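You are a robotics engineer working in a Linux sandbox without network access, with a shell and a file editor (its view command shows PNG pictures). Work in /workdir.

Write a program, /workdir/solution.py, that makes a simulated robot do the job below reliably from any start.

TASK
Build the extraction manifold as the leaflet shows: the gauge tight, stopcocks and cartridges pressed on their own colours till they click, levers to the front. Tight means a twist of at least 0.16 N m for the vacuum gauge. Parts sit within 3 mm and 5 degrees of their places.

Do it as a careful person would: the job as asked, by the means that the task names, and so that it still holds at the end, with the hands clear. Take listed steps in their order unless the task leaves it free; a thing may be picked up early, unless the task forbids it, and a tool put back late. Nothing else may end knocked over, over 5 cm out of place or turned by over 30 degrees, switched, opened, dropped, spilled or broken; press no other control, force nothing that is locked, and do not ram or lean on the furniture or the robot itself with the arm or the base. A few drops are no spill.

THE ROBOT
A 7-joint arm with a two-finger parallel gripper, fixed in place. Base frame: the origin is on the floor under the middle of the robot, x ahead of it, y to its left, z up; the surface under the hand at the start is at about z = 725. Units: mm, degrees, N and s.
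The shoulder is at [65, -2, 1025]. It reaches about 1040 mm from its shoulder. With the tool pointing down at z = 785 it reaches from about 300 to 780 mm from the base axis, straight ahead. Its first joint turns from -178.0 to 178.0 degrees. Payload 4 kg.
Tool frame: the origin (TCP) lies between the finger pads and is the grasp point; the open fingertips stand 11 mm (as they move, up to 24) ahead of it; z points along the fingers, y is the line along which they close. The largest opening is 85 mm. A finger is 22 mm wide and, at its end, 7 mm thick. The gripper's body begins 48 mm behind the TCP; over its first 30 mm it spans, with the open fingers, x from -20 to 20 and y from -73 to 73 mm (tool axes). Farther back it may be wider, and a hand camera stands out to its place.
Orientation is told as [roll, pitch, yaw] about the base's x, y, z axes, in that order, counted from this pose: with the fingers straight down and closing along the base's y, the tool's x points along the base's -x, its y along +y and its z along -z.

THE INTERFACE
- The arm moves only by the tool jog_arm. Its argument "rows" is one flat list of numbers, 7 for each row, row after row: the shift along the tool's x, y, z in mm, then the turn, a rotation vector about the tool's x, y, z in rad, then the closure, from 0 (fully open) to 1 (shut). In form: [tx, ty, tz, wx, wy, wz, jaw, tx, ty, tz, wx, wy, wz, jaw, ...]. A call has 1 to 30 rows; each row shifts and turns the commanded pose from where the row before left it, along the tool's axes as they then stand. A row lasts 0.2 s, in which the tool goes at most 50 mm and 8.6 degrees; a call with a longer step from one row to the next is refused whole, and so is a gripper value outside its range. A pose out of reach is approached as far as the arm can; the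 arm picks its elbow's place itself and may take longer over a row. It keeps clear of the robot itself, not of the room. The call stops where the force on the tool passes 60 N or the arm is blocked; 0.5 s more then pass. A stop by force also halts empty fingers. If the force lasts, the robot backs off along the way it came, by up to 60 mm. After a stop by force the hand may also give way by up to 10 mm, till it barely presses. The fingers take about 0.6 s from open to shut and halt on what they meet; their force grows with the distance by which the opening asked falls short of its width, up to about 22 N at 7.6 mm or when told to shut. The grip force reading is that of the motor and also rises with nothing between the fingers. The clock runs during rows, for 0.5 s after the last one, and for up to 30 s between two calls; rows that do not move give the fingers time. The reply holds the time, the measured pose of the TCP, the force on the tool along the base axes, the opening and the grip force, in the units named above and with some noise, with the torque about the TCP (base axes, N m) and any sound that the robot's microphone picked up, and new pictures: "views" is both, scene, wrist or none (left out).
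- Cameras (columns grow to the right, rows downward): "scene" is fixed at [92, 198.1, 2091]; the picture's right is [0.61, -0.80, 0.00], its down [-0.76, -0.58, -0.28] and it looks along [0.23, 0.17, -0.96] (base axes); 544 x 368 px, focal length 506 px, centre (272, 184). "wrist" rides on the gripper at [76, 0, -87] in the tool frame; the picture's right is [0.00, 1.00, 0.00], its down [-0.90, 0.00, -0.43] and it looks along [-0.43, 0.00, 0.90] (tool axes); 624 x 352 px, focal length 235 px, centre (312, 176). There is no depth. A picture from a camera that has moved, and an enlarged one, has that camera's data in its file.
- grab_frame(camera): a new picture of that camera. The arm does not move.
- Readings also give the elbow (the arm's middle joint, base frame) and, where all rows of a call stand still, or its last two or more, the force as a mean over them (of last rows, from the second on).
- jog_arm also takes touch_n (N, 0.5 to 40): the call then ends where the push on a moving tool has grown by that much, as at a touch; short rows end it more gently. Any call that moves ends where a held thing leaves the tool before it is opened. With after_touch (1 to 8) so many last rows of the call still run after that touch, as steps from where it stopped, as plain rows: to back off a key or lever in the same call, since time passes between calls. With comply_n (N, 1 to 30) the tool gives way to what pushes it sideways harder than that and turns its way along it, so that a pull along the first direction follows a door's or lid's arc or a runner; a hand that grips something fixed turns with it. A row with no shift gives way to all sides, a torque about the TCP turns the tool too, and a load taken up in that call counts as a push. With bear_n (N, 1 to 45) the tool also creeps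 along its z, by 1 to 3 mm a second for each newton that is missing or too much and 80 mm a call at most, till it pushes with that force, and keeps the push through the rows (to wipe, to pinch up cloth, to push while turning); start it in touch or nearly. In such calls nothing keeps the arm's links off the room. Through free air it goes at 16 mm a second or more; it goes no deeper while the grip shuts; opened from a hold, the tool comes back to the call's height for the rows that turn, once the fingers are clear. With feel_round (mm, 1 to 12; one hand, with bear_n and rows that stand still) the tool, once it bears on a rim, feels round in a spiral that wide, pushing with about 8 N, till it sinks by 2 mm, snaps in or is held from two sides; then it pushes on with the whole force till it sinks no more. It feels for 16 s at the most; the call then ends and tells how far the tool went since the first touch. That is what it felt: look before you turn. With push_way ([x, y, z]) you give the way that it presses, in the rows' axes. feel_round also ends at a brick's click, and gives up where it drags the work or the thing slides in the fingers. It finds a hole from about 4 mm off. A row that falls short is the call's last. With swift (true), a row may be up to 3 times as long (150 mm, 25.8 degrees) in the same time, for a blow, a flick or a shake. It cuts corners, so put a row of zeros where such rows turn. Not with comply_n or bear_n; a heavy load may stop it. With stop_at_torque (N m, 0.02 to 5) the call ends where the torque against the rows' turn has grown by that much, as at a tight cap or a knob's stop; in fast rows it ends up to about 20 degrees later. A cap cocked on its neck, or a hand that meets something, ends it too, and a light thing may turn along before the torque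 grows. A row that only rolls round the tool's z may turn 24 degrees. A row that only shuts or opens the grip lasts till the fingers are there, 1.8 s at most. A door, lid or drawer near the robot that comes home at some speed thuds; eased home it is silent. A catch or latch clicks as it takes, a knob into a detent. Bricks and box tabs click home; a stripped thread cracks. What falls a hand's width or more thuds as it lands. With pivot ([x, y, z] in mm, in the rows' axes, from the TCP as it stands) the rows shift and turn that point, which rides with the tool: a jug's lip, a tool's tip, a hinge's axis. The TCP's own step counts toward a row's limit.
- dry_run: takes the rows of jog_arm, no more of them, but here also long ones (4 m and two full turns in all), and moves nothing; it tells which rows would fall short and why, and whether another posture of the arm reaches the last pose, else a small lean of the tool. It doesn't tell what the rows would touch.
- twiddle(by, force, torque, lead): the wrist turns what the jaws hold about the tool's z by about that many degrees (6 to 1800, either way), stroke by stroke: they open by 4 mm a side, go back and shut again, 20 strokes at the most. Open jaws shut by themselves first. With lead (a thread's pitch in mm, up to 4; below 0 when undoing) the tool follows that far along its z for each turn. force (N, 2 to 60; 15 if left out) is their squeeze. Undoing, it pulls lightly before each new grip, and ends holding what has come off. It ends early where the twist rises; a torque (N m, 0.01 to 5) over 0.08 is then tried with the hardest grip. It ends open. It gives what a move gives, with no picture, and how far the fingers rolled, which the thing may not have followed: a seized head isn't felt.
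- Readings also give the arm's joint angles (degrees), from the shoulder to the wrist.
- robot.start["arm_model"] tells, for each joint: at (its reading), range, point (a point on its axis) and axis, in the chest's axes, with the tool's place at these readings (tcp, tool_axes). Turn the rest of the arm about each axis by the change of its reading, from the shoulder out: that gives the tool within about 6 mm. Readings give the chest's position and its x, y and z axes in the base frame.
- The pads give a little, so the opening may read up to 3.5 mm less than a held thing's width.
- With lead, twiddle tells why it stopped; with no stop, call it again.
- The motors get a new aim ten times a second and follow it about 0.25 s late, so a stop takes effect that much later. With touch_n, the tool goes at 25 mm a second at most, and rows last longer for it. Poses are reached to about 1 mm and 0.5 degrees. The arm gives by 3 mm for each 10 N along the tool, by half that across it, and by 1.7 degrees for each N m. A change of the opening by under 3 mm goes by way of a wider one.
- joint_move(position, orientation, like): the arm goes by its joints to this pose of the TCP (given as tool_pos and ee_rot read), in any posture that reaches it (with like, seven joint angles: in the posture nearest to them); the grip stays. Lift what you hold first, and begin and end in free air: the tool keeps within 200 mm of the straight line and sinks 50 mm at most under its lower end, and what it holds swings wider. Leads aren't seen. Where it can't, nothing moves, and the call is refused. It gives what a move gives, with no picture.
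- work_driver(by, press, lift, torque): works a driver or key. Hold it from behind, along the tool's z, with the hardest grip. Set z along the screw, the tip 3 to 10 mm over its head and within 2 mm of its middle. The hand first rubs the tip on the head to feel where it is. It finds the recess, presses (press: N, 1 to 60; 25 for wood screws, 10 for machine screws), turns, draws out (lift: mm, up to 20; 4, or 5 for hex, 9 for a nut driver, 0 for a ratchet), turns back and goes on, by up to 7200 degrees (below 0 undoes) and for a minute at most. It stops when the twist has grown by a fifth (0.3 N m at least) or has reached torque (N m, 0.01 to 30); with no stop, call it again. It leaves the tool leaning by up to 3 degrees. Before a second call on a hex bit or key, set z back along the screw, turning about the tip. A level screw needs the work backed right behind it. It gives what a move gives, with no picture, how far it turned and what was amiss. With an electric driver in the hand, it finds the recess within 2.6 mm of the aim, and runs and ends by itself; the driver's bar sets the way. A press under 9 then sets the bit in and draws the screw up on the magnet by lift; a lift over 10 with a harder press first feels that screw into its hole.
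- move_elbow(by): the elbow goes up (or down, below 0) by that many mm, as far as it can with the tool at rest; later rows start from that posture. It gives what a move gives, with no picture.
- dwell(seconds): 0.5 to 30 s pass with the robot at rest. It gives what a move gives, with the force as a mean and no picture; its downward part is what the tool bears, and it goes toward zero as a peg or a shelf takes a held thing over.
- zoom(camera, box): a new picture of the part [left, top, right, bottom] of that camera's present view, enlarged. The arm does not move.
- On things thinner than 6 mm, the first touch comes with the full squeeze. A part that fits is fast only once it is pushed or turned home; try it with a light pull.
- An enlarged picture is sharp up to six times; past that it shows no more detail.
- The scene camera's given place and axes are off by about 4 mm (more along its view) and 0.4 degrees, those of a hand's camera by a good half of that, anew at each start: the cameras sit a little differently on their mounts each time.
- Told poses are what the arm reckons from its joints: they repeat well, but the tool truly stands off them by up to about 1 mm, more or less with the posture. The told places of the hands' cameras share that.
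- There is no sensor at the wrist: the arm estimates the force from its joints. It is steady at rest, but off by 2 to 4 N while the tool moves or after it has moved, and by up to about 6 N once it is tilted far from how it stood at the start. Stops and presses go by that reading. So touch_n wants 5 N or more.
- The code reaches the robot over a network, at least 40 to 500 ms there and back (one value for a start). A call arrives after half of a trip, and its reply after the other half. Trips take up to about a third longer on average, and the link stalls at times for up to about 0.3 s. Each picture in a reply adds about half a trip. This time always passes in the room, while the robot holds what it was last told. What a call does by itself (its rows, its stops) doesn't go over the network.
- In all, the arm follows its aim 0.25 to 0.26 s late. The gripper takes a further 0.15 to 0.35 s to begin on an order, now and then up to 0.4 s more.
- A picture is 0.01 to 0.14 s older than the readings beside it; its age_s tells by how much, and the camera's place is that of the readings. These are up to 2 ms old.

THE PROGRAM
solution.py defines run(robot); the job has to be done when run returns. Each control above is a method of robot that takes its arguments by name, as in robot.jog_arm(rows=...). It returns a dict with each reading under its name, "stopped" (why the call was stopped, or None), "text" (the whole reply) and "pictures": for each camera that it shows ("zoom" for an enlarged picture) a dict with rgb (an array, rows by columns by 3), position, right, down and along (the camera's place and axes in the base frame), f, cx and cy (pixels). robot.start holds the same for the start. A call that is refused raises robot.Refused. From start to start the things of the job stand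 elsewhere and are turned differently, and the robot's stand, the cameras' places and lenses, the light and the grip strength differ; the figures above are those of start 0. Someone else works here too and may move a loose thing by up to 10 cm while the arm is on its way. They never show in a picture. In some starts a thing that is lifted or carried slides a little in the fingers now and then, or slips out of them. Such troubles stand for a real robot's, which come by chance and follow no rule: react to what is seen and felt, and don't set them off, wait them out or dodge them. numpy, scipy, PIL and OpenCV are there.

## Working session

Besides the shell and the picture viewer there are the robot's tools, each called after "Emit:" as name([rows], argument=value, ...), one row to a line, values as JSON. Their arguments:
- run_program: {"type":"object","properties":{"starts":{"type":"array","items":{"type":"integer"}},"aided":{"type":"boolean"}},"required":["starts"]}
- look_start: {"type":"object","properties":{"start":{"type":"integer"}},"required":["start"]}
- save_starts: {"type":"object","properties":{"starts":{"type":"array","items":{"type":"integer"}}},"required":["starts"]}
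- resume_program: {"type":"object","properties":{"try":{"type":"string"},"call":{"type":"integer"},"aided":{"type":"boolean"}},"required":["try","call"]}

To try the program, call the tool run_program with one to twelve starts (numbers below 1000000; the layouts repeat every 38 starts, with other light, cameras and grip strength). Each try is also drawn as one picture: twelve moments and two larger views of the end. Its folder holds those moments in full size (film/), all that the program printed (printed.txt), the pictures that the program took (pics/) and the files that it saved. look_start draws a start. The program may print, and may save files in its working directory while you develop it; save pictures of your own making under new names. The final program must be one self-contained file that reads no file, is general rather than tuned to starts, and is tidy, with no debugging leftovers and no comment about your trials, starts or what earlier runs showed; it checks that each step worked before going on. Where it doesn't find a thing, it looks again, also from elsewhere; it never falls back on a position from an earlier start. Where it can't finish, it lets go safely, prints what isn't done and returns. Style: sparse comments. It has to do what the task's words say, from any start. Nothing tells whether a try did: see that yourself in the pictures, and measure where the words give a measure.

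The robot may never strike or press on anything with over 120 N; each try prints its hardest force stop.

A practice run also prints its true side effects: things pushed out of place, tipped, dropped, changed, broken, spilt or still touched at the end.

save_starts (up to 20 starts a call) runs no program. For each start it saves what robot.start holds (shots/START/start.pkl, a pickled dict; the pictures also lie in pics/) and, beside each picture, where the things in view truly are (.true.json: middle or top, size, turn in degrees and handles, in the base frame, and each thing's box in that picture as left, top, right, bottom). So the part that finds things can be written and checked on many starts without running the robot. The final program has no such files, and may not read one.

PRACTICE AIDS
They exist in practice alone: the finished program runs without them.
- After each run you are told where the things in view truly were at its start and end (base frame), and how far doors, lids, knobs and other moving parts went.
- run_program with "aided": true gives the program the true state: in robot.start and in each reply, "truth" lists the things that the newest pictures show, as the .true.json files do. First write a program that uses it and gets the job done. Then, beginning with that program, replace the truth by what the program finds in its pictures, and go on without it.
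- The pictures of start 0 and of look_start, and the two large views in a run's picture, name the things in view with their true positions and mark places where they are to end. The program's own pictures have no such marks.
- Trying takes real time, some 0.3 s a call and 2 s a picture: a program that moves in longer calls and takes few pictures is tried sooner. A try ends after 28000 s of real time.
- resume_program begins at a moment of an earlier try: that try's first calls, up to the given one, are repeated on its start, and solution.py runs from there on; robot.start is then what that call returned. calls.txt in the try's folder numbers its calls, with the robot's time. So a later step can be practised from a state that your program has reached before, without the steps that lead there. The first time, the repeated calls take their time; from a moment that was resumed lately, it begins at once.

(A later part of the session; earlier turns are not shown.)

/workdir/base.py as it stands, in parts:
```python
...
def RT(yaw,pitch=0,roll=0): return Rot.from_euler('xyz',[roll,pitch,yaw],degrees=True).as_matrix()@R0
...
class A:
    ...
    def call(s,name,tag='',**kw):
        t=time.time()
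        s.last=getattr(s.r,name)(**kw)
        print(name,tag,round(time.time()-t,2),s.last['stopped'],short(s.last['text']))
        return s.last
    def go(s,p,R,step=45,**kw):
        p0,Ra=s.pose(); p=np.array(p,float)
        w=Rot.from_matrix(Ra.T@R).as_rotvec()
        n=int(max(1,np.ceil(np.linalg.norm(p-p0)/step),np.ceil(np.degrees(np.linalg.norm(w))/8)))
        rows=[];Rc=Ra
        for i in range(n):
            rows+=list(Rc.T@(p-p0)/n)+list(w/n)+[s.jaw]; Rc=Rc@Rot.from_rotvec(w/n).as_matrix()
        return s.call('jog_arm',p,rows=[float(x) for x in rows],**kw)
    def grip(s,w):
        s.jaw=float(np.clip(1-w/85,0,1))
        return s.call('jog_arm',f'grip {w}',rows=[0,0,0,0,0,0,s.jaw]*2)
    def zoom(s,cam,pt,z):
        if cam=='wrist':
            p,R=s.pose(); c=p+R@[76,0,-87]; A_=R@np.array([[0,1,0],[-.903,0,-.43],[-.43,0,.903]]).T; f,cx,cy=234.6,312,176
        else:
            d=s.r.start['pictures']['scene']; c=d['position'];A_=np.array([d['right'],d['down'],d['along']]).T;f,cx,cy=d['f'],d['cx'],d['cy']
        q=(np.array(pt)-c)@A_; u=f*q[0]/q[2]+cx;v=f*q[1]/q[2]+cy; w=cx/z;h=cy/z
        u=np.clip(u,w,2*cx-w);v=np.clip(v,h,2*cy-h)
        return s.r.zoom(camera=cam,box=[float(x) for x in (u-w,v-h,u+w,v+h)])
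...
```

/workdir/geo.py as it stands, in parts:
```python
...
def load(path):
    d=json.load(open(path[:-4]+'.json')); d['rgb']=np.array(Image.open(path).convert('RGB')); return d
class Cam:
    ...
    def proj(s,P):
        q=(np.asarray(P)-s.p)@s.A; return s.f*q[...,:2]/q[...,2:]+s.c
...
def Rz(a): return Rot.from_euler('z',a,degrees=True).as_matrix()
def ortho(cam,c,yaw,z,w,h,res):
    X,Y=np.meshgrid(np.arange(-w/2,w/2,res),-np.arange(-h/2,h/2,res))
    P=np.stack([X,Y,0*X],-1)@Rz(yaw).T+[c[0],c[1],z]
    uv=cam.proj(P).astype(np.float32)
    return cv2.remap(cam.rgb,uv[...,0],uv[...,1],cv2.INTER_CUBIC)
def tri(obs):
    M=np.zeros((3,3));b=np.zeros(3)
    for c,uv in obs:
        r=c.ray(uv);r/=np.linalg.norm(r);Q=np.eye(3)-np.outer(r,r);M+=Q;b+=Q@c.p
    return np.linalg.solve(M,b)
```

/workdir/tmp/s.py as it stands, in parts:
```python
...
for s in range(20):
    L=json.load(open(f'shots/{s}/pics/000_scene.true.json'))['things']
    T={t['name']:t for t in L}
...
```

View /workdir/tmp/a.png

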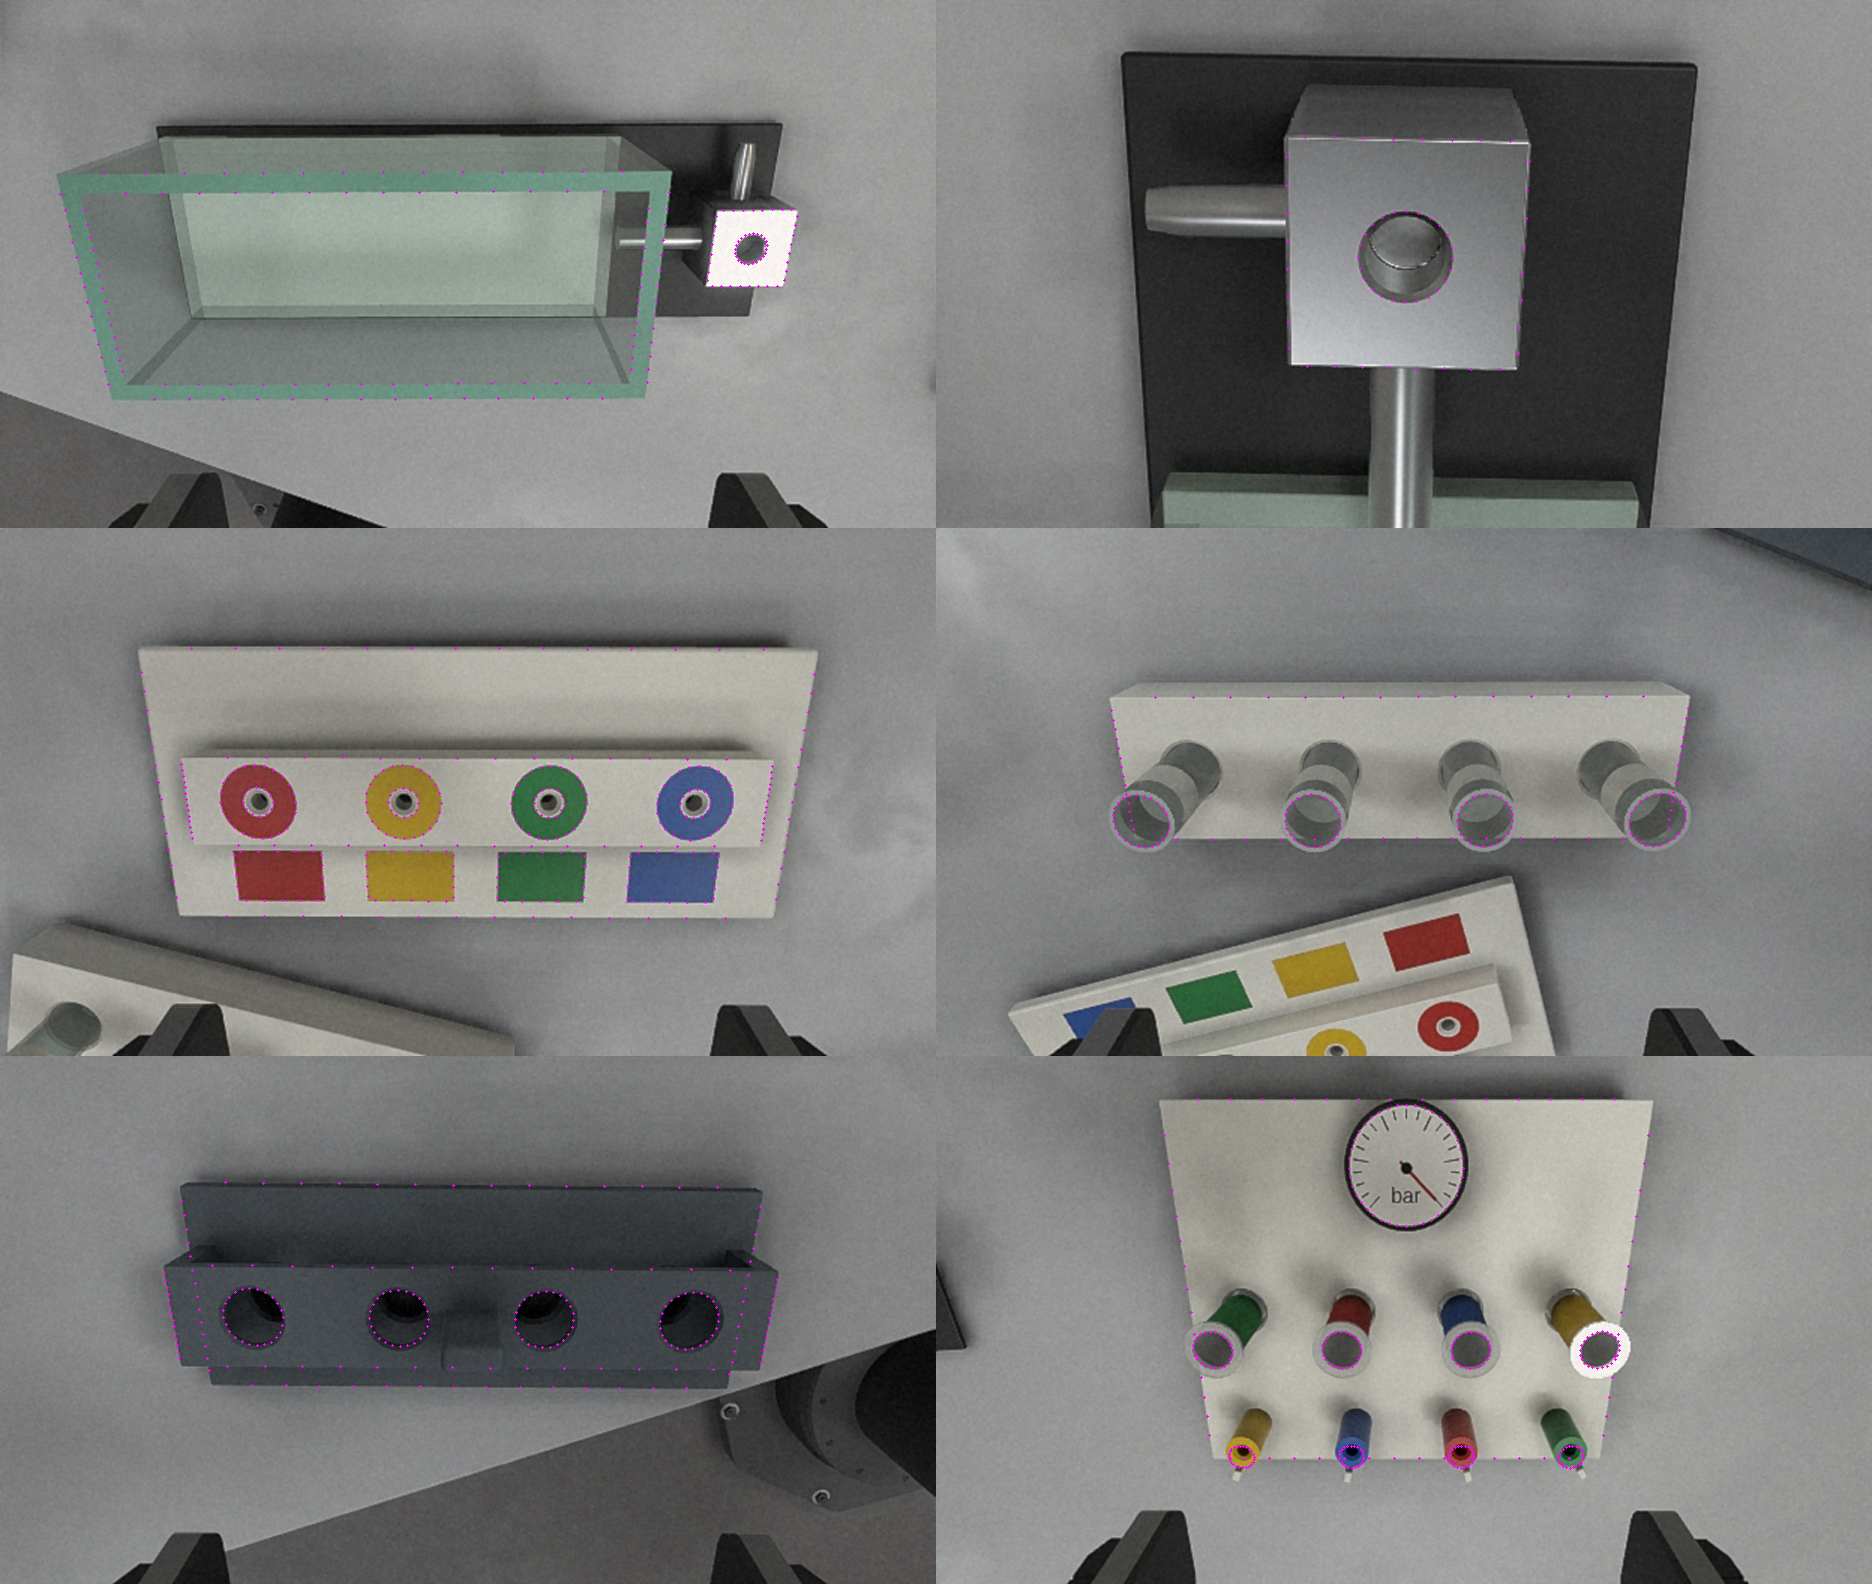

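```bash
cd /workdir; cat > tmp/t.py <<'E'
import sys; sys.path.insert(0,'.')
from geo import *
np.set_printoptions(precision=1,suppress=True)
c=Cam(load('shots/1/pics/000_scene.png')); c3=Cam(load('shots/3/pics/000_scene.png'));c6=Cam(load('shots/6/pics/000_scene.png'))
print('mast',tri([(c,(349,315)),(c3,(1473-1088,331)),(c6,(1493-1088,675-368))]))
def leaflet(cam,pts):
    def res(x):
        w,h,al=x[3:6]; P=np.array([[-w/2,0,0],[w/2,0,0],[w/2,h*np.cos(al),h*np.sin(al)],[-w/2,h*np.cos(al),h*np.sin(al)]])@Rz(x[2]).T+[x[0],x[1],727]
        return (cam.proj(P)-pts).ravel()
    r=least_squares(res,[500,500,-45,400,300,1]); print(r.x[:5],np.degrees(r.x[5]),r.cost)
leaflet(Cam(load('runs/002_start0/pics/001_zoom.png')),[(85,318),(504,279),(510,-12),(23,27)])
leaflet(c3,[(1255-1088,183),(1351-1088,100),(1302-1088,12),(1195-1088,94)])
leaflet(Cam(load('shots/17/pics/000_scene.png')),[(717-544,866-736),(835-544,813-736),(820-544,718-736),(662-544,784-736)])
E
python3 tmp/t.py
cat base.py > solution.py; cat >> solution.py <<'E'
def run(robot):
    a=A(robot)
    a.go([330,450,900],RT(-110))
    def j(rows,**k): 
        r=robot.jog_arm(rows=[float(x) for x in np.ravel(rows)],**k); a.last=r; return r['tool_pos']+r['ee_rot']+r['force']
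    Z=[0]*7
    for name,step,n in (('fast',20,1),('mid',4,5),('slow',1,20)):
        D=[]
        for i in range(8):
            j([np.random.randn()*0,0,-20,0,0,0,0])
            D.append([j([[0,0,step,0,0,0,0]]*n),j([Z]*3),j([Z]*10)])
        print(name);print(np.mean(D,0));print(np.std(D,0))
    for i in range(20): print(j([0,0,.5,0,0,0,0]))
    for i in range(20): print(j([.2,0,0,0,0,0,0]))
    for i in range(8): print(j([Z]*10))
    g=np.array([662.97,302.19])+54*np.array([np.sin(np.radians(23.72)),np.cos(np.radians(23.72))])
    R=RT(-24); a.grip(60); a.go([*g,850],R); j(Z[:6]+[a.jaw]); a.go([*g,800],R); j(Z[:6]+[a.jaw]); a.go([*g,785],R,step=3); a.grip(0);a.go([*g,850],R)
    h=np.array([367.46,445.91])+113*np.array([np.cos(np.radians(20.66)),-np.sin(np.radians(20.66))])
    a.go([*h,860],R);j(Z[:6]+[1]);a.go([*h,815],R,step=10);j((Z[:6]+[1])*3); a.go([*h,811],R,step=1);a.zoom('wrist',[*h,780],3)
    a.call('jog_arm',rows=[0,0,1,0,0,0,1]*15,touch_n=6)
    a.call('jog_arm',rows=[0,0,0,0,0,0,1]*5,bear_n=6)
    for i in range(10):
        a.call('jog_arm',rows=[0,0,0,0,0,.1,1]*5,bear_n=5,stop_at_torque=.2)
        print([t for t in a.last['truth'] if 'vacuum' in t['name']])
    for i in range(3):
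        a.call('twiddle',by=360,force=20,torque=.25,lead=1.5)
        a.zoom('wrist',[*h,780],3)
        print([t for t in a.last['truth'] if 'vacuum' in t['name']])
E
```

```text
mast [-48.1 170.2 744.4]
[577.8 648.7 -47.1 423.2 301.5] 59.935800408461255 1.5820336231482397
[594.  498.9 -45.1 417.9 296.2] 56.27099725386842 6.156266573856017
[855.9 180.  -94.1 403.3 323.9] 70.98099700613609 6.5153582455294785
```

Emit:
run_program(starts=[5], aided=true)

```text
start 5: the program ran to its end; ended at 358 s after 177 calls; force stops 0; side effects: none; picture: runs/005_start5/film.png
truly, at the start (base frame, mm): vacuum tank middle [368.0, 447.0, 771.0], turned -21.0 degrees; grey tube rack middle [17.0, 647.0, 760.0], turned -65.0 degrees; collection tube middle [104.0, 706.0, 763.0], turned -47.0 degrees; collection tube middle [132.0, 676.0, 763.0], turned -47.0 degrees; collection tube middle [161.0, 645.0, 763.0], turned -47.0 degrees; collection tube middle [190.0, 614.0, 763.0], turned -47.0 degrees; manifold lid middle [257.0, 704.0, 739.0], turned -31.0 degrees; red stopcock middle [663.0, 246.0, 762.0], turned -9.0 degrees; red cartridge middle [645.0, 312.0, 763.0], turned -24.0 degrees; yellow stopcock middle [583.0, 281.0, 762.0], turned -44.0 degrees; yellow cartridge middle [721.0, 278.0, 763.0], turned -24.0 degrees; green stopcock middle [703.0, 229.0, 762.0], turned 6.0 degrees; green cartridge middle [606.0, 328.0, 763.0], turned -24.0 degrees; blue stopcock middle [623.0, 264.0, 762.0], turned -34.0 degrees; blue cartridge middle [683.0, 295.0, 763.0], turned -24.0 degrees; vacuum gauge middle [686.0, 352.0, 760.0], turned -24.0 degrees
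truly, at the end (base frame, mm): vacuum tank middle [368.0, 447.0, 771.0], turned -21.0 degrees; grey tube rack middle [17.0, 647.0, 760.0], turned -65.0 degrees; collection tube middle [104.0, 706.0, 763.0], turned -47.0 degrees; collection tube middle [132.0, 676.0, 763.0], turned -47.0 degrees; collection tube middle [161.0, 645.0, 763.0], turned -47.0 degrees; collection tube middle [190.0, 614.0, 763.0], turned -47.0 degrees; manifold lid middle [257.0, 704.0, 739.0], turned -31.0 degrees; red stopcock middle [663.0, 246.0, 762.0], turned -9.0 degrees; red cartridge middle [644.0, 311.0, 763.0], turned -24.0 degrees; yellow stopcock middle [583.0, 281.0, 762.0], turned -44.0 degrees; yellow cartridge middle [721.0, 277.0, 763.0], turned -24.0 degrees; green stopcock middle [702.0, 229.0, 762.0], turned 6.0 degrees; green cartridge middle [606.0, 328.0, 763.0], turned -24.0 degrees; blue stopcock middle [622.0, 263.0, 762.0], turned -34.0 degrees; blue cartridge middle [683.0, 294.0, 763.0], turned -24.0 degrees; vacuum gauge middle [474.0, 407.0, 774.0], turned -18.0 degrees
s: [473.6, 406.3, 802.0] | ee_rot: [0.1, 0.2, 49.6] | force: [-0.4, 2.1, 4.6] | moment: [-0.28, -0.26, -0.08] | gripper_width: 39.9 | grip_force: 32.9 | joint angles: [72.6, 62.7, 61.3, 76.3, -54.9, 72.4, -139.4] | joints allow a turn about the tool's z of: [40.0, -360.0]
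[{'name': 'vacuum tank', 'centre': [368.0, 447.0, 771.0], 'size': [266.0, 88.0, 93.0], 'yaw': -21.0, 'tilt': 0, 'foot_top_z': [725.0, 818.0]}, {'name': 'vacuum gauge', 'centre': [474.0, 407.0, 777.0], 'size': [40.0, 40.0, 32.0], 'yaw': 50.0, 'tilt': 0, 'foot_top_z': [761.0, 793.0]}]
twiddle  17.65 None clock: 300.1 | tool_pos: [473.5, 405.7, 801.6] | ee_rot: [0.1, -0.1, 49.4] | force: [-0.3, 1.6, -0.8] | mean force: [-0.12, 1.55, -0.79] | moment: [-0.24, -0.02, -0.05] | gripper_width: 58.8 | grip_force: 0.0 | joint angles: [65.3, 55.4, 42.0, 76.6, -38.6, 62.4, -148.6] | fingers rolled: 360.0 | strokes: 3
[{'name': 'vacuum tank', 'centre': [368.0, 447.0, 771.0], 'size': [266.0, 88.0, 93.0], 'yaw': -21.0, 'tilt': 0, 'foot_top_z': [725.0, 818.0]}, {'name': 'vacuum gauge', 'centre': [474.0, 407.0, 776.0], 'size': [40.0, 40.0, 32.0], 'yaw': 50.0, 'tilt': 0, 'foot_top_z': [760.0, 792.0]}]
twiddle  19.55 None clock: 333.3 | tool_pos: [473.3, 406.4, 801.5] | ee_rot: [-0.2, -0.2, 49.2] | force: [0.4, 2.8, -1.7] | mean force: [0.37, 3.02, -1.48] | moment: [-0.44, -0.05, -0.12] | gripper_width: 58.8 | grip_force: 0.2 | joint angles: [62.9, 53.9, 36.1, 76.4, -33.1, 60.1, -152.4] | fingers rolled: 360.0 | strokes: 3
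[{'name': 'vacuum tank', 'centre': [368.0, 447.0, 771.0], 'size': [266.0, 88.0, 93.0], 'yaw': -21.0, 'tilt': 0, 'foot_top_z': [725.0, 818.0]}, {'name': 'vacuum gauge', 'centre': [474.0, 407.0, 774.0], 'size': [40.0, 40.0, 32.0], 'yaw': 49.0, 'tilt': 0, 'foot_top_z': [758.0, 790.0]}]
twiddle  12.02 the twist at the wrist rose to the torque asked for clock: 358.1 | tool_pos: [473.5, 406.4, 802.1] | ee_rot: [-0.2, 0.0, 152.7] | force: [-1.4, 1.3, -0.1] | mean force: [-1.45, 1.24, -0.33] | moment: [-0.2, -0.27, -0.11] | gripper_width: 59.1 | grip_force: 0.0 | joint angles: [49.8, 50.2, 10.4, 75.7, -9.9, 54.8, -64.7] | fingers rolled: 73.0 | strokes: 3 | stopped: the twist at the wrist rose to the torque asked for
[{'name': 'vacuum tank', 'centre': [368.0, 447.0, 771.0], 'size': [266.0, 88.0, 93.0], 'yaw': -21.0, 'tilt': 0, 'foot_top_z': [725.0, 818.0]}, {'name': 'vacuum gauge', 'centre': [474.0, 407.0, 774.0], 'size': [40.0, 40.0, 32.0], 'yaw': -18.0, 'tilt': 0, 'foot_top_z': [758.0, 790.0]}]
```

```bash
cd /workdir; d=$(ls -d runs/*|tail -1); sed 's/| joint angles[^|]*//;s/| joints allow[^|]*//;  s/gripper_width/w/; s/grip_force/gf/;s/jog_arm //;s/clock: //;s/tool_pos: //;s/ee_rot: //;s/.size.: [^]]*],//g;s/.name.: //g' $d/printed.txt | cut -c1-500
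```

```text
[330. 450. 900.] 1.22 None 3.4 | [330.4, 450.6, 900.3] | [-0.1, -0.3, -110.1] | force: [-0.9, 3.0, 0.1] | moment: [-0.62, -0.12, -0.06] | w: 85.0 | gf: 0.0 
fast
[[ 330.    449.98  900.55    0.     -0.2  -109.9    -0.4     1.89   -0.88]
 [ 329.82  449.91  900.75    0.     -0.11 -109.9    -0.46    1.99   -0.93]
 [ 329.81  449.89  900.67    0.     -0.19 -109.9    -0.35    1.84   -0.93]]
[[0.41 0.23 0.35 0.   0.1  0.   0.81 0.83 0.99]
 [0.38 0.19 0.27 0.   0.12 0.   0.76 0.7  1.  ]
 [0.36 0.18 0.29 0.   0.09 0.   0.79 0.57 0.95]]
mid
[[ 329.99  450.27  900.43    0.     -0.09 -109.9    -0.11    1.83   -0.05]
 [ 329.9   450.27  900.56    0.     -0.01 -109.9     0.05    1.81   -0.21]
 [ 329.9   450.26  900.51    0.     -0.1  -109.9     0.09    1.76   -0.2 ]]
[[0.15 0.16 0.23 0.   0.03 0.   1.03 1.08 0.64]
 [0.05 0.19 0.19 0.   0.03 0.   1.03 1.01 0.57]
 [0.09 0.19 0.23 0.   0.   0.   1.03 0.93 0.53]]
slow
[[ 329.96  450.22  900.37    0.     -0.1  -109.9    -0.16    1.81    0.61]
 [ 329.99  450.25  900.66    0.      0.   -109.9    -0.1     1.75    0.38]
 [ 329.99  450.25  900.65    0.     -0.1  -109.9     0.01    1.76    0.26]]
[[0.14 0.17 0.3  0.   0.   0.   1.14 0.58 1.08]
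 [0.11 0.17 0.27 0.   0.   0.   1.19 0.55 1.03]
 [0.11 0.17 0.26 0.   0.   0.   1.01 0.65 1.08]]
[330.0, 450.0, 900.4, 0.0, -0.1, -109.9, -0.4, 2.0, 1.0]
[330.0, 450.0, 899.2, 0.0, -0.1, -109.9, -0.9, 1.5, 0.6]
[330.0, 450.0, 899.2, 0.0, -0.1, -109.9, -0.9, 1.3, 0.3]
[330.0, 450.1, 898.2, 0.0, -0.1, -109.9, -1.5, 1.6, 0.1]
[330.1, 450.1, 898.2, 0.0, -0.1, -109.9, -1.4, 1.5, 0.2]
[329.9, 449.9, 897.4, 0.0, -0.1, -109.9, -1.6, 1.3, 0.0]
[330.0, 450.0, 897.5, 0.0, -0.1, -109.9, -1.5, 1.3, -0.1]
[330.0, 450.0, 896.3, 0.0, -0.1, -109.9, -1.8, 1.0, 0.2]
[330.1, 450.1, 896.4, 0.0, -0.1, -109.9, -2.0, 1.0, 0.2]
[330.1, 450.1, 895.4, 0.0, -0.1, -109.9, -2.0, 1.0, 0.2]
[330.1, 450.2, 895.5, 0.0, -0.1, -109.9, -2.1, 1.0, 0.2]
[330.2, 449.9, 894.7, 0.0, -0.1, -109.9, -2.1, 0.8, 0.3]
[330.2, 449.9, 894.7, 0.0, -0.1, -109.9, -2.2, 0.9, 0.2]
[330.1, 449.9, 893.4, 0.0, -0.1, -109.9, -1.7, 0.8, 0.7]
[330.1, 449.9, 893.4, 0.0, -0.1, -109.9, -1.6, 0.7, 0.6]
[330.1, 449.8, 892.4, 0.0, -0.1, -109.9, -1.2, 0.9, 0.7]
[330.1, 449.8, 892.4, 0.0, -0.1, -109.9, -1.2, 1.0, 0.6]
[330.1, 449.9, 891.3, 0.0, -0.1, -109.9, -1.4, 1.5, 0.8]
[330.1, 449.9, 891.3, 0.0, -0.1, -109.9, -1.5, 1.3, 0.9]
[330.0, 450.1, 890.2, 0.0, -0.1, -109.9, -1.6, 1.1, 0.5]
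[330.1, 450.0, 890.3, 0.0, -0.1, -109.9, -1.5, 1.2, 0.4]
[330.1, 450.1, 890.3, 0.0, -0.1, -109.9, -1.7, 0.9, 0.4]
[330.1, 450.1, 890.3, 0.0, -0.1, -109.9, -1.8, 1.1, 0.3]
[330.1, 451.2, 890.5, 0.0, -0.1, -109.9, -1.5, 1.1, 0.0]
[330.3, 450.7, 890.8, 0.0, 0.0, -109.9, -1.3, 1.3, -0.5]
[330.3, 450.7, 890.8, 0.0, -0.1, -109.9, -1.2, 1.3, -0.6]
[330.3, 450.7, 890.7, 0.0, -0.1, -109.9, -1.2, 1.2, -0.7]
[330.3, 450.7, 890.8, 0.0, -0.1, -109.9, -1.3, 1.4, -0.7]
[330.2, 452.2, 890.6, 0.0, -0.1, -109.9, -0.7, 1.6, -1.1]
[330.2, 452.1, 890.7, 0.0, -0.1, -109.9, -1.3, 1.6, -1.1]
[330.2, 452.1, 890.7, 0.0, -0.1, -109.9, -1.4, 1.6, -1.1]
[330.2, 452.1, 890.7, 0.0, -0.1, -109.9, -1.4, 1.7, -0.9]
[330.2, 452.1, 890.7, 0.0, -0.1, -109.9, -1.3, 1.7, -1.1]
[331.0, 452.8, 890.6, 0.0, -0.1, -109.9, -0.9, 1.3, -0.8]
[330.9, 452.7, 890.7, 0.0, -0.1, -109.9, -0.9, 1.0, -0.7]
[330.9, 452.8, 890.7, 0.0, -0.1, -109.9, -0.9, 0.9, -0.6]
[330.9, 452.7, 890.7, 0.0, -0.1, -109.9, -1.0, 0.9, -0.5]
[330.9, 452.8, 890.7, 0.0, -0.1, -109.9, -1.1, 1.0, -0.6]
[331.5, 453.6, 890.7, 0.0, -0.1, -109.9, -1.5, 0.9, -0.5]
[331.4, 453.5, 890.7, 0.0, -0.1, -109.9, -1.7, 0.8, -0.5]
[331.4, 453.5, 890.7, 0.0, -0.1, -109.9, -1.8, 0.8, -0.5]
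[331.4, 453.5, 890.7, 0.0, -0.1, -109.9, -1.5, 0.6, -0.8]
[331.4, 453.5, 890.7, 0.0, -0.1, -109.9, -1.3, 0.6, -0.9]
[331.4, 453.5, 890.7, 0.0, -0.1, -109.9, -1.3, 0.5, -0.8]
[331.4, 453.5, 890.7, 0.0, -0.1, -109.9, -1.6, 0.6, -0.8]
[331.4, 453.5, 890.7, 0.0, -0.1, -109.9, -1.2, 0.6, -1.0]
[331.4, 453.5, 890.7, 0.0, -0.1, -109.9, -1.1, 0.7, -0.7]
[331.4, 453.5, 890.7, 0.0, -0.1, -109.9, -1.3, 0.6, -1.2]
grip 60 0.53 None 227.2 | [331.4, 453.5, 890.7] | [0.0, -0.1, -109.9] | force: [-1.4, 0.7, -1.3] | mean force: [-1.4, 0.6, -1.25] | moment: [-0.26, -0.25, 0.0] | w: 60.5 | gf: 0.1 
[684.69 351.63 850.  ] 1.02 None 230.2 | [684.5, 351.6, 849.9] | [0.0, 0.3, -24.0] | force: [-1.0, 1.6, -0.7] | moment: [-0.33, -0.37, 0.05] | w: 60.5 | gf: 0.1 
[684.69 351.63 800.  ] 0.41 None 232.1 | [684.6, 352.4, 800.3] | [0.1, 0.1, -24.2] | force: [-0.3, 1.5, -1.0] | moment: [-0.23, -0.1, -0.06] | w: 60.5 | gf: 0.0 
[684.69 351.63 785.  ] 0.58 None 234.6 | [684.9, 351.3, 784.7] | [0.0, 0.1, -23.7] | force: [0.7, 1.6, -1.5] | moment: [-0.28, 0.11, -0.04] | w: 59.8 | gf: 0.1 
grip 0 1.42 None 236.1 | [684.9, 351.2, 784.8] | [0.1, 0.1, -23.7] | force: [0.9, 1.5, -2.0] | mean force: [0.79, 1.5, -1.52] | moment: [-0.31, 0.1, 0.09] | w: 39.9 | gf: 32.8 
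[684.69 351.63 850.  ] 1.34 None 237.1 | [684.2, 352.0, 850.5] | [-0.2, -0.3, -24.2] | force: [0.0, 3.4, -2.4] | moment: [-0.5, -0.02, -0.07] | w: 39.9 | gf: 32.7 
[473.19 406.04 860.  ] 1.61 None 239.8 | [473.8, 404.5, 858.6] | [0.2, 0.0, -23.9] | force: [-1.4, 2.7, -1.5] | moment: [-0.41, -0.18, -0.03] | w: 39.9 | gf: 32.8 
[473.19 406.04 815.  ] 1.14 None 243.1 | [472.7, 405.6, 815.4] | [0.2, 0.0, -23.9] | force: [1.5, 1.9, -0.3] | moment: [-0.38, 0.21, 0.06] | w: 39.9 | gf: 33.0 
[473.19 406.04 811.  ] 1.3 None 245.9 | [472.7, 405.8, 810.9] | [-0.3, 0.2, -23.9] | force: [0.4, 1.6, -0.4] | moment: [-0.33, 0.03, -0.01] | w: 39.9 | gf: 32.9 
 2.32 stopped in row 13: the force on the tool changed by as much as was asked; the commanded pose now lies on the row's line, as far along as the tool got 249.3 | [473.3, 405.8, 802.6] | [0.0, 0.2, -24.0] | force: [-0.2, 1.8, -0.5] | moment: [-0.29, 0.0, -0.17] | w: 39.9 | gf: 32.5 | stopped in row 13: the force on the tool changed by as much as was asked; the commanded pose now lies on the row's line, as far along as the tool got
 1.3 None 250.9 | [473.3, 405.9, 802.6] | [0.0, 0.1, -24.0] | force: [-1.2, -0.5, 5.9] | mean force: [-1.0, -0.26, 4.84] | moment: [-0.35, -0.15, -0.18] | w: 39.9 | gf: 32.5 
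 1.21 None 252.5 | [473.3, 405.8, 802.6] | [0.0, 0.1, -52.5] | force: [-0.7, -1.4, 2.4] | moment: [-0.15, -0.15, 0.06] | w: 39.9 | gf: 33.1 
[{'vacuum tank', 'centre': [368.0, 447.0, 771.0],  'yaw': -21.0, 'tilt': 0, 'foot_top_z': [725.0, 818.0]}, {'vacuum gauge', 'centre': [474.0, 407.0, 778.0],  'yaw': -53.0, 'tilt': 0, 'foot_top_z': [762.0, 794.0]}]
 1.18 None 254.1 | [473.2, 405.9, 802.5] | [-0.1, -0.3, -81.1] | force: [-0.8, -1.8, 5.0] | moment: [-0.11, -0.17, -0.05] | w: 39.9 | gf: 32.7 
[{'vacuum tank', 'centre': [368.0, 447.0, 771.0],  'yaw': -21.0, 'tilt': 0, 'foot_top_z': [725.0, 818.0]}, {'vacuum gauge', 'centre': [474.0, 407.0, 778.0],  'yaw': -81.0, 'tilt': 0, 'foot_top_z': [762.0, 794.0]}]
 1.18 None 255.7 | [473.1, 406.0, 802.4] | [0.0, -0.3, -109.7] | force: [0.1, -1.6, 5.6] | moment: [-0.29, 0.14, 0.12] | w: 39.9 | gf: 32.8 
[{'vacuum tank', 'centre': [368.0, 447.0, 771.0],  'yaw': -21.0, 'tilt': 0, 'foot_top_z': [725.0, 818.0]}, {'vacuum gauge', 'centre': [474.0, 407.0, 778.0],  'yaw': -110.0, 'tilt': 0, 'foot_top_z': [762.0, 794.0]}]
 1.21 None 257.3 | [473.1, 406.0, 802.3] | [0.1, -0.3, -138.4] | force: [-0.9, -0.6, 2.9] | moment: [-0.17, 0.02, 0.09] | w: 39.9 | gf: 32.8 
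[{'vacuum tank', 'centre': [368.0, 447.0, 771.0],  'yaw': -21.0, 'tilt': 0, 'foot_top_z': [725.0, 818.0]}, {'vacuum gauge', 'centre': [474.0, 407.0, 778.0],  'yaw': -138.0, 'tilt': 0, 'foot_top_z': [762.0, 794.0]}]
 1.32 None 258.9 | [473.1, 406.1, 802.3] | [0.1, -0.2, -167.0] | force: [-2.4, -2.4, 4.4] | moment: [-0.26, -0.08, -0.06] | w: 39.9 | gf: 32.7 
[{'vacuum tank', 'centre': [368.0, 447.0, 771.0],  'yaw': -21.0, 'tilt': 0, 'foot_top_z': [725.0, 818.0]}, {'vacuum gauge', 'centre': [474.0, 407.0, 777.0],  'yaw': -167.0, 'tilt': 0, 'foot_top_z': [761.0, 793.0]}]
 1.24 None 260.5 | [473.1, 406.2, 802.2] | [0.1, -0.2, 164.4] | force: [-1.6, -0.8, 3.2] | moment: [-0.29, -0.13, 0.04] | w: 39.9 | gf: 32.9 
[{'vacuum tank', 'centre': [368.0, 447.0, 771.0],  'yaw': -21.0, 'tilt': 0, 'foot_top_z': [725.0, 818.0]}, {'vacuum gauge', 'centre': [474.0, 407.0, 777.0],  'yaw': 164.0, 'tilt': 0, 'foot_top_z': [761.0, 793.0]}]
 1.3 None 262.1 | [473.2, 406.3, 802.1] | [0.1, -0.1, 135.8] | force: [1.4, 0.8, 4.6] | moment: [-0.16, 0.14, -0.01] | w: 39.9 | gf: 32.7 
[{'vacuum tank', 'centre': [368.0, 447.0, 771.0],  'yaw': -21.0, 'tilt': 0, 'foot_top_z': [725.0, 818.0]}, {'vacuum gauge', 'centre': [474.0, 407.0, 777.0],  'yaw': 136.0, 'tilt': 0, 'foot_top_z': [761.0, 793.0]}]
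 1.22 None 263.8 | [473.5, 406.2, 802.1] | [0.2, 0.0, 106.9] | force: [-0.4, 0.5, 5.1] | moment: [-0.11, -0.17, 0.07] | w: 39.9 | gf: 32.9 
[{'vacuum tank', 'centre': [368.0, 447.0, 771.0],  'yaw': -21.0, 'tilt': 0, 'foot_top_z': [725.0, 818.0]}, {'vacuum gauge', 'centre': [474.0, 407.0, 777.0],  'yaw': 107.0, 'tilt': 0, 'foot_top_z': [761.0, 793.0]}]
 1.41 None 265.4 | [473.6, 406.3, 802.1] | [0.1, 0.2, 78.2] | force: [-1.3, 0.2, 4.8] | moment: [-0.2, -0.12, -0.1] | w: 39.9 | gf: 32.6 
[{'vacuum tank', 'centre': [368.0, 447.0, 771.0],  'yaw': -21.0, 'tilt': 0, 'foot_top_z': [725.0, 818.0]}, {'vacuum gauge', 'centre': [474.0, 407.0, 777.0],  'yaw': 78.0, 'tilt': 0, 'foot_top_z': [761.0, 793.0]}]
 1.34 None 267.2 | [473.6, 406.3, 802.0] | [0.1, 0.2, 49.6] | force: [-0.4, 2.1, 4.6] | moment: [-0.28, -0.26, -0.08] | w: 39.9 | gf: 32.9 
[{'vacuum tank', 'centre': [368.0, 447.0, 771.0],  'yaw': -21.0, 'tilt': 0, 'foot_top_z': [725.0, 818.0]}, {'vacuum gauge', 'centre': [474.0, 407.0, 777.0],  'yaw': 50.0, 'tilt': 0, 'foot_top_z': [761.0, 793.0]}]
twiddle  17.65 None 300.1 | [473.5, 405.7, 801.6] | [0.1, -0.1, 49.4] | force: [-0.3, 1.6, -0.8] | mean force: [-0.12, 1.55, -0.79] | moment: [-0.24, -0.02, -0.05] | w: 58.8 | gf: 0.0 | fingers rolled: 360.0 | strokes: 3
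[{'vacuum tank', 'centre': [368.0, 447.0, 771.0],  'yaw': -21.0, 'tilt': 0, 'foot_top_z': [725.0, 818.0]}, {'vacuum gauge', 'centre': [474.0, 407.0, 776.0],  'yaw': 50.0, 'tilt': 0, 'foot_top_z': [760.0, 792.0]}]
twiddle  19.55 None 333.3 | [473.3, 406.4, 801.5] | [-0.2, -0.2, 49.2] | force: [0.4, 2.8, -1.7] | mean force: [0.37, 3.02, -1.48] | moment: [-0.44, -0.05, -0.12] | w: 58.8 | gf: 0.2 | fingers rolled: 360.0 | strokes: 3
[{'vacuum tank', 'centre': [368.0, 447.0, 771.0],  'yaw': -21.0, 'tilt': 0, 'foot_top_z': [725.0, 818.0]}, {'vacuum gauge', 'centre': [474.0, 407.0, 774.0],  'yaw': 49.0, 'tilt': 0, 'foot_top_z': [758.0, 790.0]}]
twiddle  12.02 the twist at the wrist rose to the torque asked for 358.1 | [473.5, 406.4, 802.1] | [-0.2, 0.0, 152.7] | force: [-1.4, 1.3, -0.1] | mean force: [-1.45, 1.24, -0.33] | moment: [-0.2, -0.27, -0.11] | w: 59.1 | gf: 0.0 | fingers rolled: 73.0 | strokes: 3 | stopped: the twist at the wrist rose to the torque asked for
[{'vacuum tank', 'centre': [368.0, 447.0, 771.0],  'yaw': -21.0, 'tilt': 0, 'foot_top_z': [725.0, 818.0]}, {'vacuum gauge', 'centre': [474.0, 407.0, 774.0],  'yaw': -18.0, 'tilt': 0, 'foot_top_z': [758.0, 790.0]}]
```

```bash
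cd /workdir; cat > pr.sh <<'E'
d=${1:-$(ls -d runs/*|tail -1)}; sed 's/| joint angles[^|]*//;s/| joints allow[^|]*//;  s/gripper_width/w/; s/grip_force/gf/;s/jog_arm //;s/clock: //;s/tool_pos: //;s/ee_rot: //;s/.size.: [^]]*],//g;s/.name.: //g' $d/printed.txt | grep -v '^ *$' | cut -c1-400
E
cat base.py > solution.py; cat >> solution.py <<'E'
def run(robot):
    a=A(robot)
    def j(rows,**k): 
        r=robot.jog_arm(rows=[float(x) for x in np.ravel(rows)],**k); a.last=r
        print(r['ee_rot'][2],r['moment'][2],r['force'],[(t['yaw'],t['centre']) for t in r['truth'] if 'vacuum' in t['name']],r['stopped'],[ (k,r[k]) for k in r if 'sound' in k or 'hear' in k])
    j([0]*6+[1])
    for i in range(25): j([0,0,0,0,0,np.radians(.5),1]*4)
E
```

```text
(no output)
```

Emit:
resume_program(try="005_start5", call=177, aided=true)

```text
start 5: the program ran to its end; ended at 397 s after 26 calls; force stops 0; side effects: spe gauge is still touched; picture: runs/006_start5/film.png
truly, at the start (base frame, mm): vacuum tank middle [368.0, 447.0, 771.0], turned -21.0 degrees; grey tube rack middle [17.0, 647.0, 760.0], turned -65.0 degrees; collection tube middle [104.0, 706.0, 763.0], turned -47.0 degrees; collection tube middle [132.0, 676.0, 763.0], turned -47.0 degrees; collection tube middle [161.0, 645.0, 763.0], turned -47.0 degrees; collection tube middle [190.0, 614.0, 763.0], turned -47.0 degrees; manifold lid middle [257.0, 704.0, 739.0], turned -31.0 degrees; red stopcock middle [663.0, 246.0, 762.0], turned -9.0 degrees; red cartridge middle [645.0, 312.0, 763.0], turned -24.0 degrees; yellow stopcock middle [583.0, 281.0, 762.0], turned -44.0 degrees; yellow cartridge middle [721.0, 278.0, 763.0], turned -24.0 degrees; green stopcock middle [703.0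, 229.0, 762.0], turned 6.0 degrees; green cartridge middle [606.0, 328.0, 763.0], turned -24.0 degrees; blue stopcock middle [623.0, 264.0, 762.0], turned -34.0 degrees; blue cartridge middle [683.0, 295.0, 763.0], turned -24.0 degrees; vacuum gauge middle [686.0, 352.0, 760.0], turned -24.0 degrees
truly, at the end (base frame, mm): vacuum tank middle [368.0, 447.0, 771.0], turned -21.0 degrees; grey tube rack middle [17.0, 647.0, 760.0], turned -65.0 degrees; collection tube middle [104.0, 706.0, 763.0], turned -47.0 degrees; collection tube middle [132.0, 676.0, 763.0], turned -47.0 degrees; collection tube middle [161.0, 645.0, 763.0], turned -47.0 degrees; collection tube middle [190.0, 614.0, 763.0], turned -47.0 degrees; manifold lid middle [257.0, 704.0, 739.0], turned -31.0 degrees; red stopcock middle [663.0, 246.0, 762.0], turned -9.0 degrees; red cartridge middle [644.0, 311.0, 763.0], turned -24.0 degrees; yellow stopcock middle [583.0, 281.0, 762.0], turned -44.0 degrees; yellow cartridge middle [721.0, 277.0, 763.0], turned -24.0 degrees; green stopcock middle [702.0, 229.0, 762.0], turned 6.0 degrees; green cartridge middle [606.0, 328.0, 763.0], turned -24.0 degrees; blue stopcock middle [622.0, 263.0, 762.0], turned -34.0 degrees; blue cartridge middle [683.0, 294.0, 763.0], turned -24.0 degrees; vacuum gauge middle [474.0, 407.0, 774.0], turned -24.0 degrees
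 [368.0, 447.0, 771.0]), (-20.0, [474.0, 407.0, 774.0])] None []
149.3 0.19 [-1.2, 0.5, 0.1] [(-21.0, [368.0, 447.0, 771.0]), (-22.0, [474.0, 407.0, 774.0])] None []
147.3 0.2 [-1.3, 0.6, -0.2] [(-21.0, [368.0, 447.0, 771.0]), (-24.0, [474.0, 407.0, 774.0])] None []
145.8 0.47 [-1.0, 1.5, -0.4] [(-21.0, [368.0, 447.0, 771.0]), (-24.0, [474.0, 407.0, 774.0])] None []
143.9 0.62 [-1.3, 1.6, -0.8] [(-21.0, [368.0, 447.0, 771.0]), (-24.0, [474.0, 407.0, 774.0])] None []
142.3 0.69 [-1.2, 1.7, -0.7] [(-21.0, [368.0, 447.0, 771.0]), (-24.0, [474.0, 407.0, 774.0])] None []
140.2 0.73 [-1.3, 1.9, -0.4] [(-21.0, [368.0, 447.0, 771.0]), (-24.0, [474.0, 407.0, 774.0])] None []
137.7 0.62 [-0.6, 1.7, -0.1] [(-21.0, [368.0, 447.0, 771.0]), (-24.0, [474.0, 407.0, 774.0])] None []
136.0 0.79 [-0.9, 1.9, 0.4] [(-21.0, [368.0, 447.0, 771.0]), (-24.0, [474.0, 407.0, 774.0])] None []
133.7 0.62 [-0.8, 2.4, 0.2] [(-21.0, [368.0, 447.0, 771.0]), (-24.0, [474.0, 407.0, 774.0])] None []
131.7 0.54 [-0.7, 2.6, 0.2] [(-21.0, [368.0, 447.0, 771.0]), (-24.0, [474.0, 407.0, 774.0])] None []
129.8 0.53 [-1.3, 1.9, -0.1] [(-21.0, [368.0, 447.0, 771.0]), (-24.0, [474.0, 407.0, 774.0])] None []
127.5 0.46 [-0.5, 1.6, 0.1] [(-21.0, [368.0, 447.0, 771.0]), (-24.0, [474.0, 407.0, 774.0])] None []
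125.3 0.39 [-0.3, 1.6, -0.4] [(-21.0, [368.0, 447.0, 771.0]), (-24.0, [474.0, 407.0, 774.0])] None []
123.5 0.5 [-0.1, 1.7, -0.4] [(-21.0, [368.0, 447.0, 771.0]), (-24.0, [474.0, 407.0, 774.0])] None []
121.7 0.56 [0.8, 2.5, -0.3] [(-21.0, [368.0, 447.0, 771.0]), (-24.0, [474.0, 407.0, 774.0])] None []
120.0 0.71 [-1.2, 3.6, -0.9] [(-21.0, [368.0, 447.0, 771.0]), (-24.0, [474.0, 407.0, 774.0])] None []
118.0 0.62 [-1.8, 3.8, -0.4] [(-21.0, [368.0, 447.0, 771.0]), (-24.0, [474.0, 407.0, 774.0])] None []
115.8 0.57 [1.0, 1.7, -0.2] [(-21.0, [368.0, 447.0, 771.0]), (-24.0, [474.0, 407.0, 774.0])] None []
113.8 0.59 [2.2, 0.3, -0.5] [(-21.0, [368.0, 447.0, 771.0]), (-24.0, [474.0, 407.0, 774.0])] None []
111.8 0.51 [-0.1, 1.7, -0.1] [(-21.0, [368.0, 447.0, 771.0]), (-24.0, [474.0, 407.0, 774.0])] None []
109.6 0.57 [-0.7, 2.0, 0.0] [(-21.0, [368.0, 447.0, 771.0]), (-24.0, [474.0, 407.0, 774.0])] None []
107.7 0.47 [-0.9, 0.6, -0.3] [(-21.0, [368.0, 447.0, 771.0]), (-24.0, [474.0, 407.0, 774.0])] None []
105.8 0.39 [-1.3, 0.9, -1.2] [(-21.0, [368.0, 447.0, 771.0]), (-24.0, [474.0, 407.0, 774.0])] None []
103.3 0.3 [-1.3, 1.3, 0.3] [(-21.0, [368.0, 447.0, 771.0]), (-24.0, [474.0, 407.0, 774.0])] None []
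```

```bash
cd /workdir; bash pr.sh | head -5
cat > tmp/lay.py <<'E'
import sys; sys.path.insert(0,'.')
from geo import *
ims=[]
for s in (1,2,4,7,8,9,11,13,17,19,15,12):
    cam=Cam(load(f'shots/{s}/pics/000_scene.png'))
    T={t['name']:t for t in json.load(open(f'shots/{s}/pics/000_scene.true.json'))['things']}
    c=np.array(T['manifold lid']['centre'][:2]); v=c-[60,0]; az=np.degrees(np.arctan2(v[1],v[0]))
    m=np.array([60,0])+v/np.hypot(*v)*700
    im=ortho(cam,m,az-90,735,900,800,2).copy()
    cv2.circle(im,(225,200+350),364,(255,0,0),1); cv2.putText(im,str(s),(5,20),0,.7,(255,255,0),2)
    ims.append(im)
Image.fromarray(np.vstack([np.hstack(ims[i:i+4]) for i in(0,4,8)])).save('tmp/a.png')
E
python3 tmp/lay.py
```

```text
152.7 -0.11 [-1.3, 1.5, -0.3] [(-21.0, [368.0, 447.0, 771.0]), (-18.0, [474.0, 407.0, 774.0])] None []
151.2 0.28 [-1.1, 0.6, 0.2] [(-21.0, [368.0, 447.0, 771.0]), (-20.0, [474.0, 407.0, 774.0])] None []
149.3 0.19 [-1.2, 0.5, 0.1] [(-21.0, [368.0, 447.0, 771.0]), (-22.0, [474.0, 407.0, 774.0])] None []
147.3 0.2 [-1.3, 0.6, -0.2] [(-21.0, [368.0, 447.0, 771.0]), (-24.0, [474.0, 407.0, 774.0])] None []
145.8 0.47 [-1.0, 1.5, -0.4] [(-21.0, [368.0, 447.0, 771.0]), (-24.0, [474.0, 407.0, 774.0])] None []
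```

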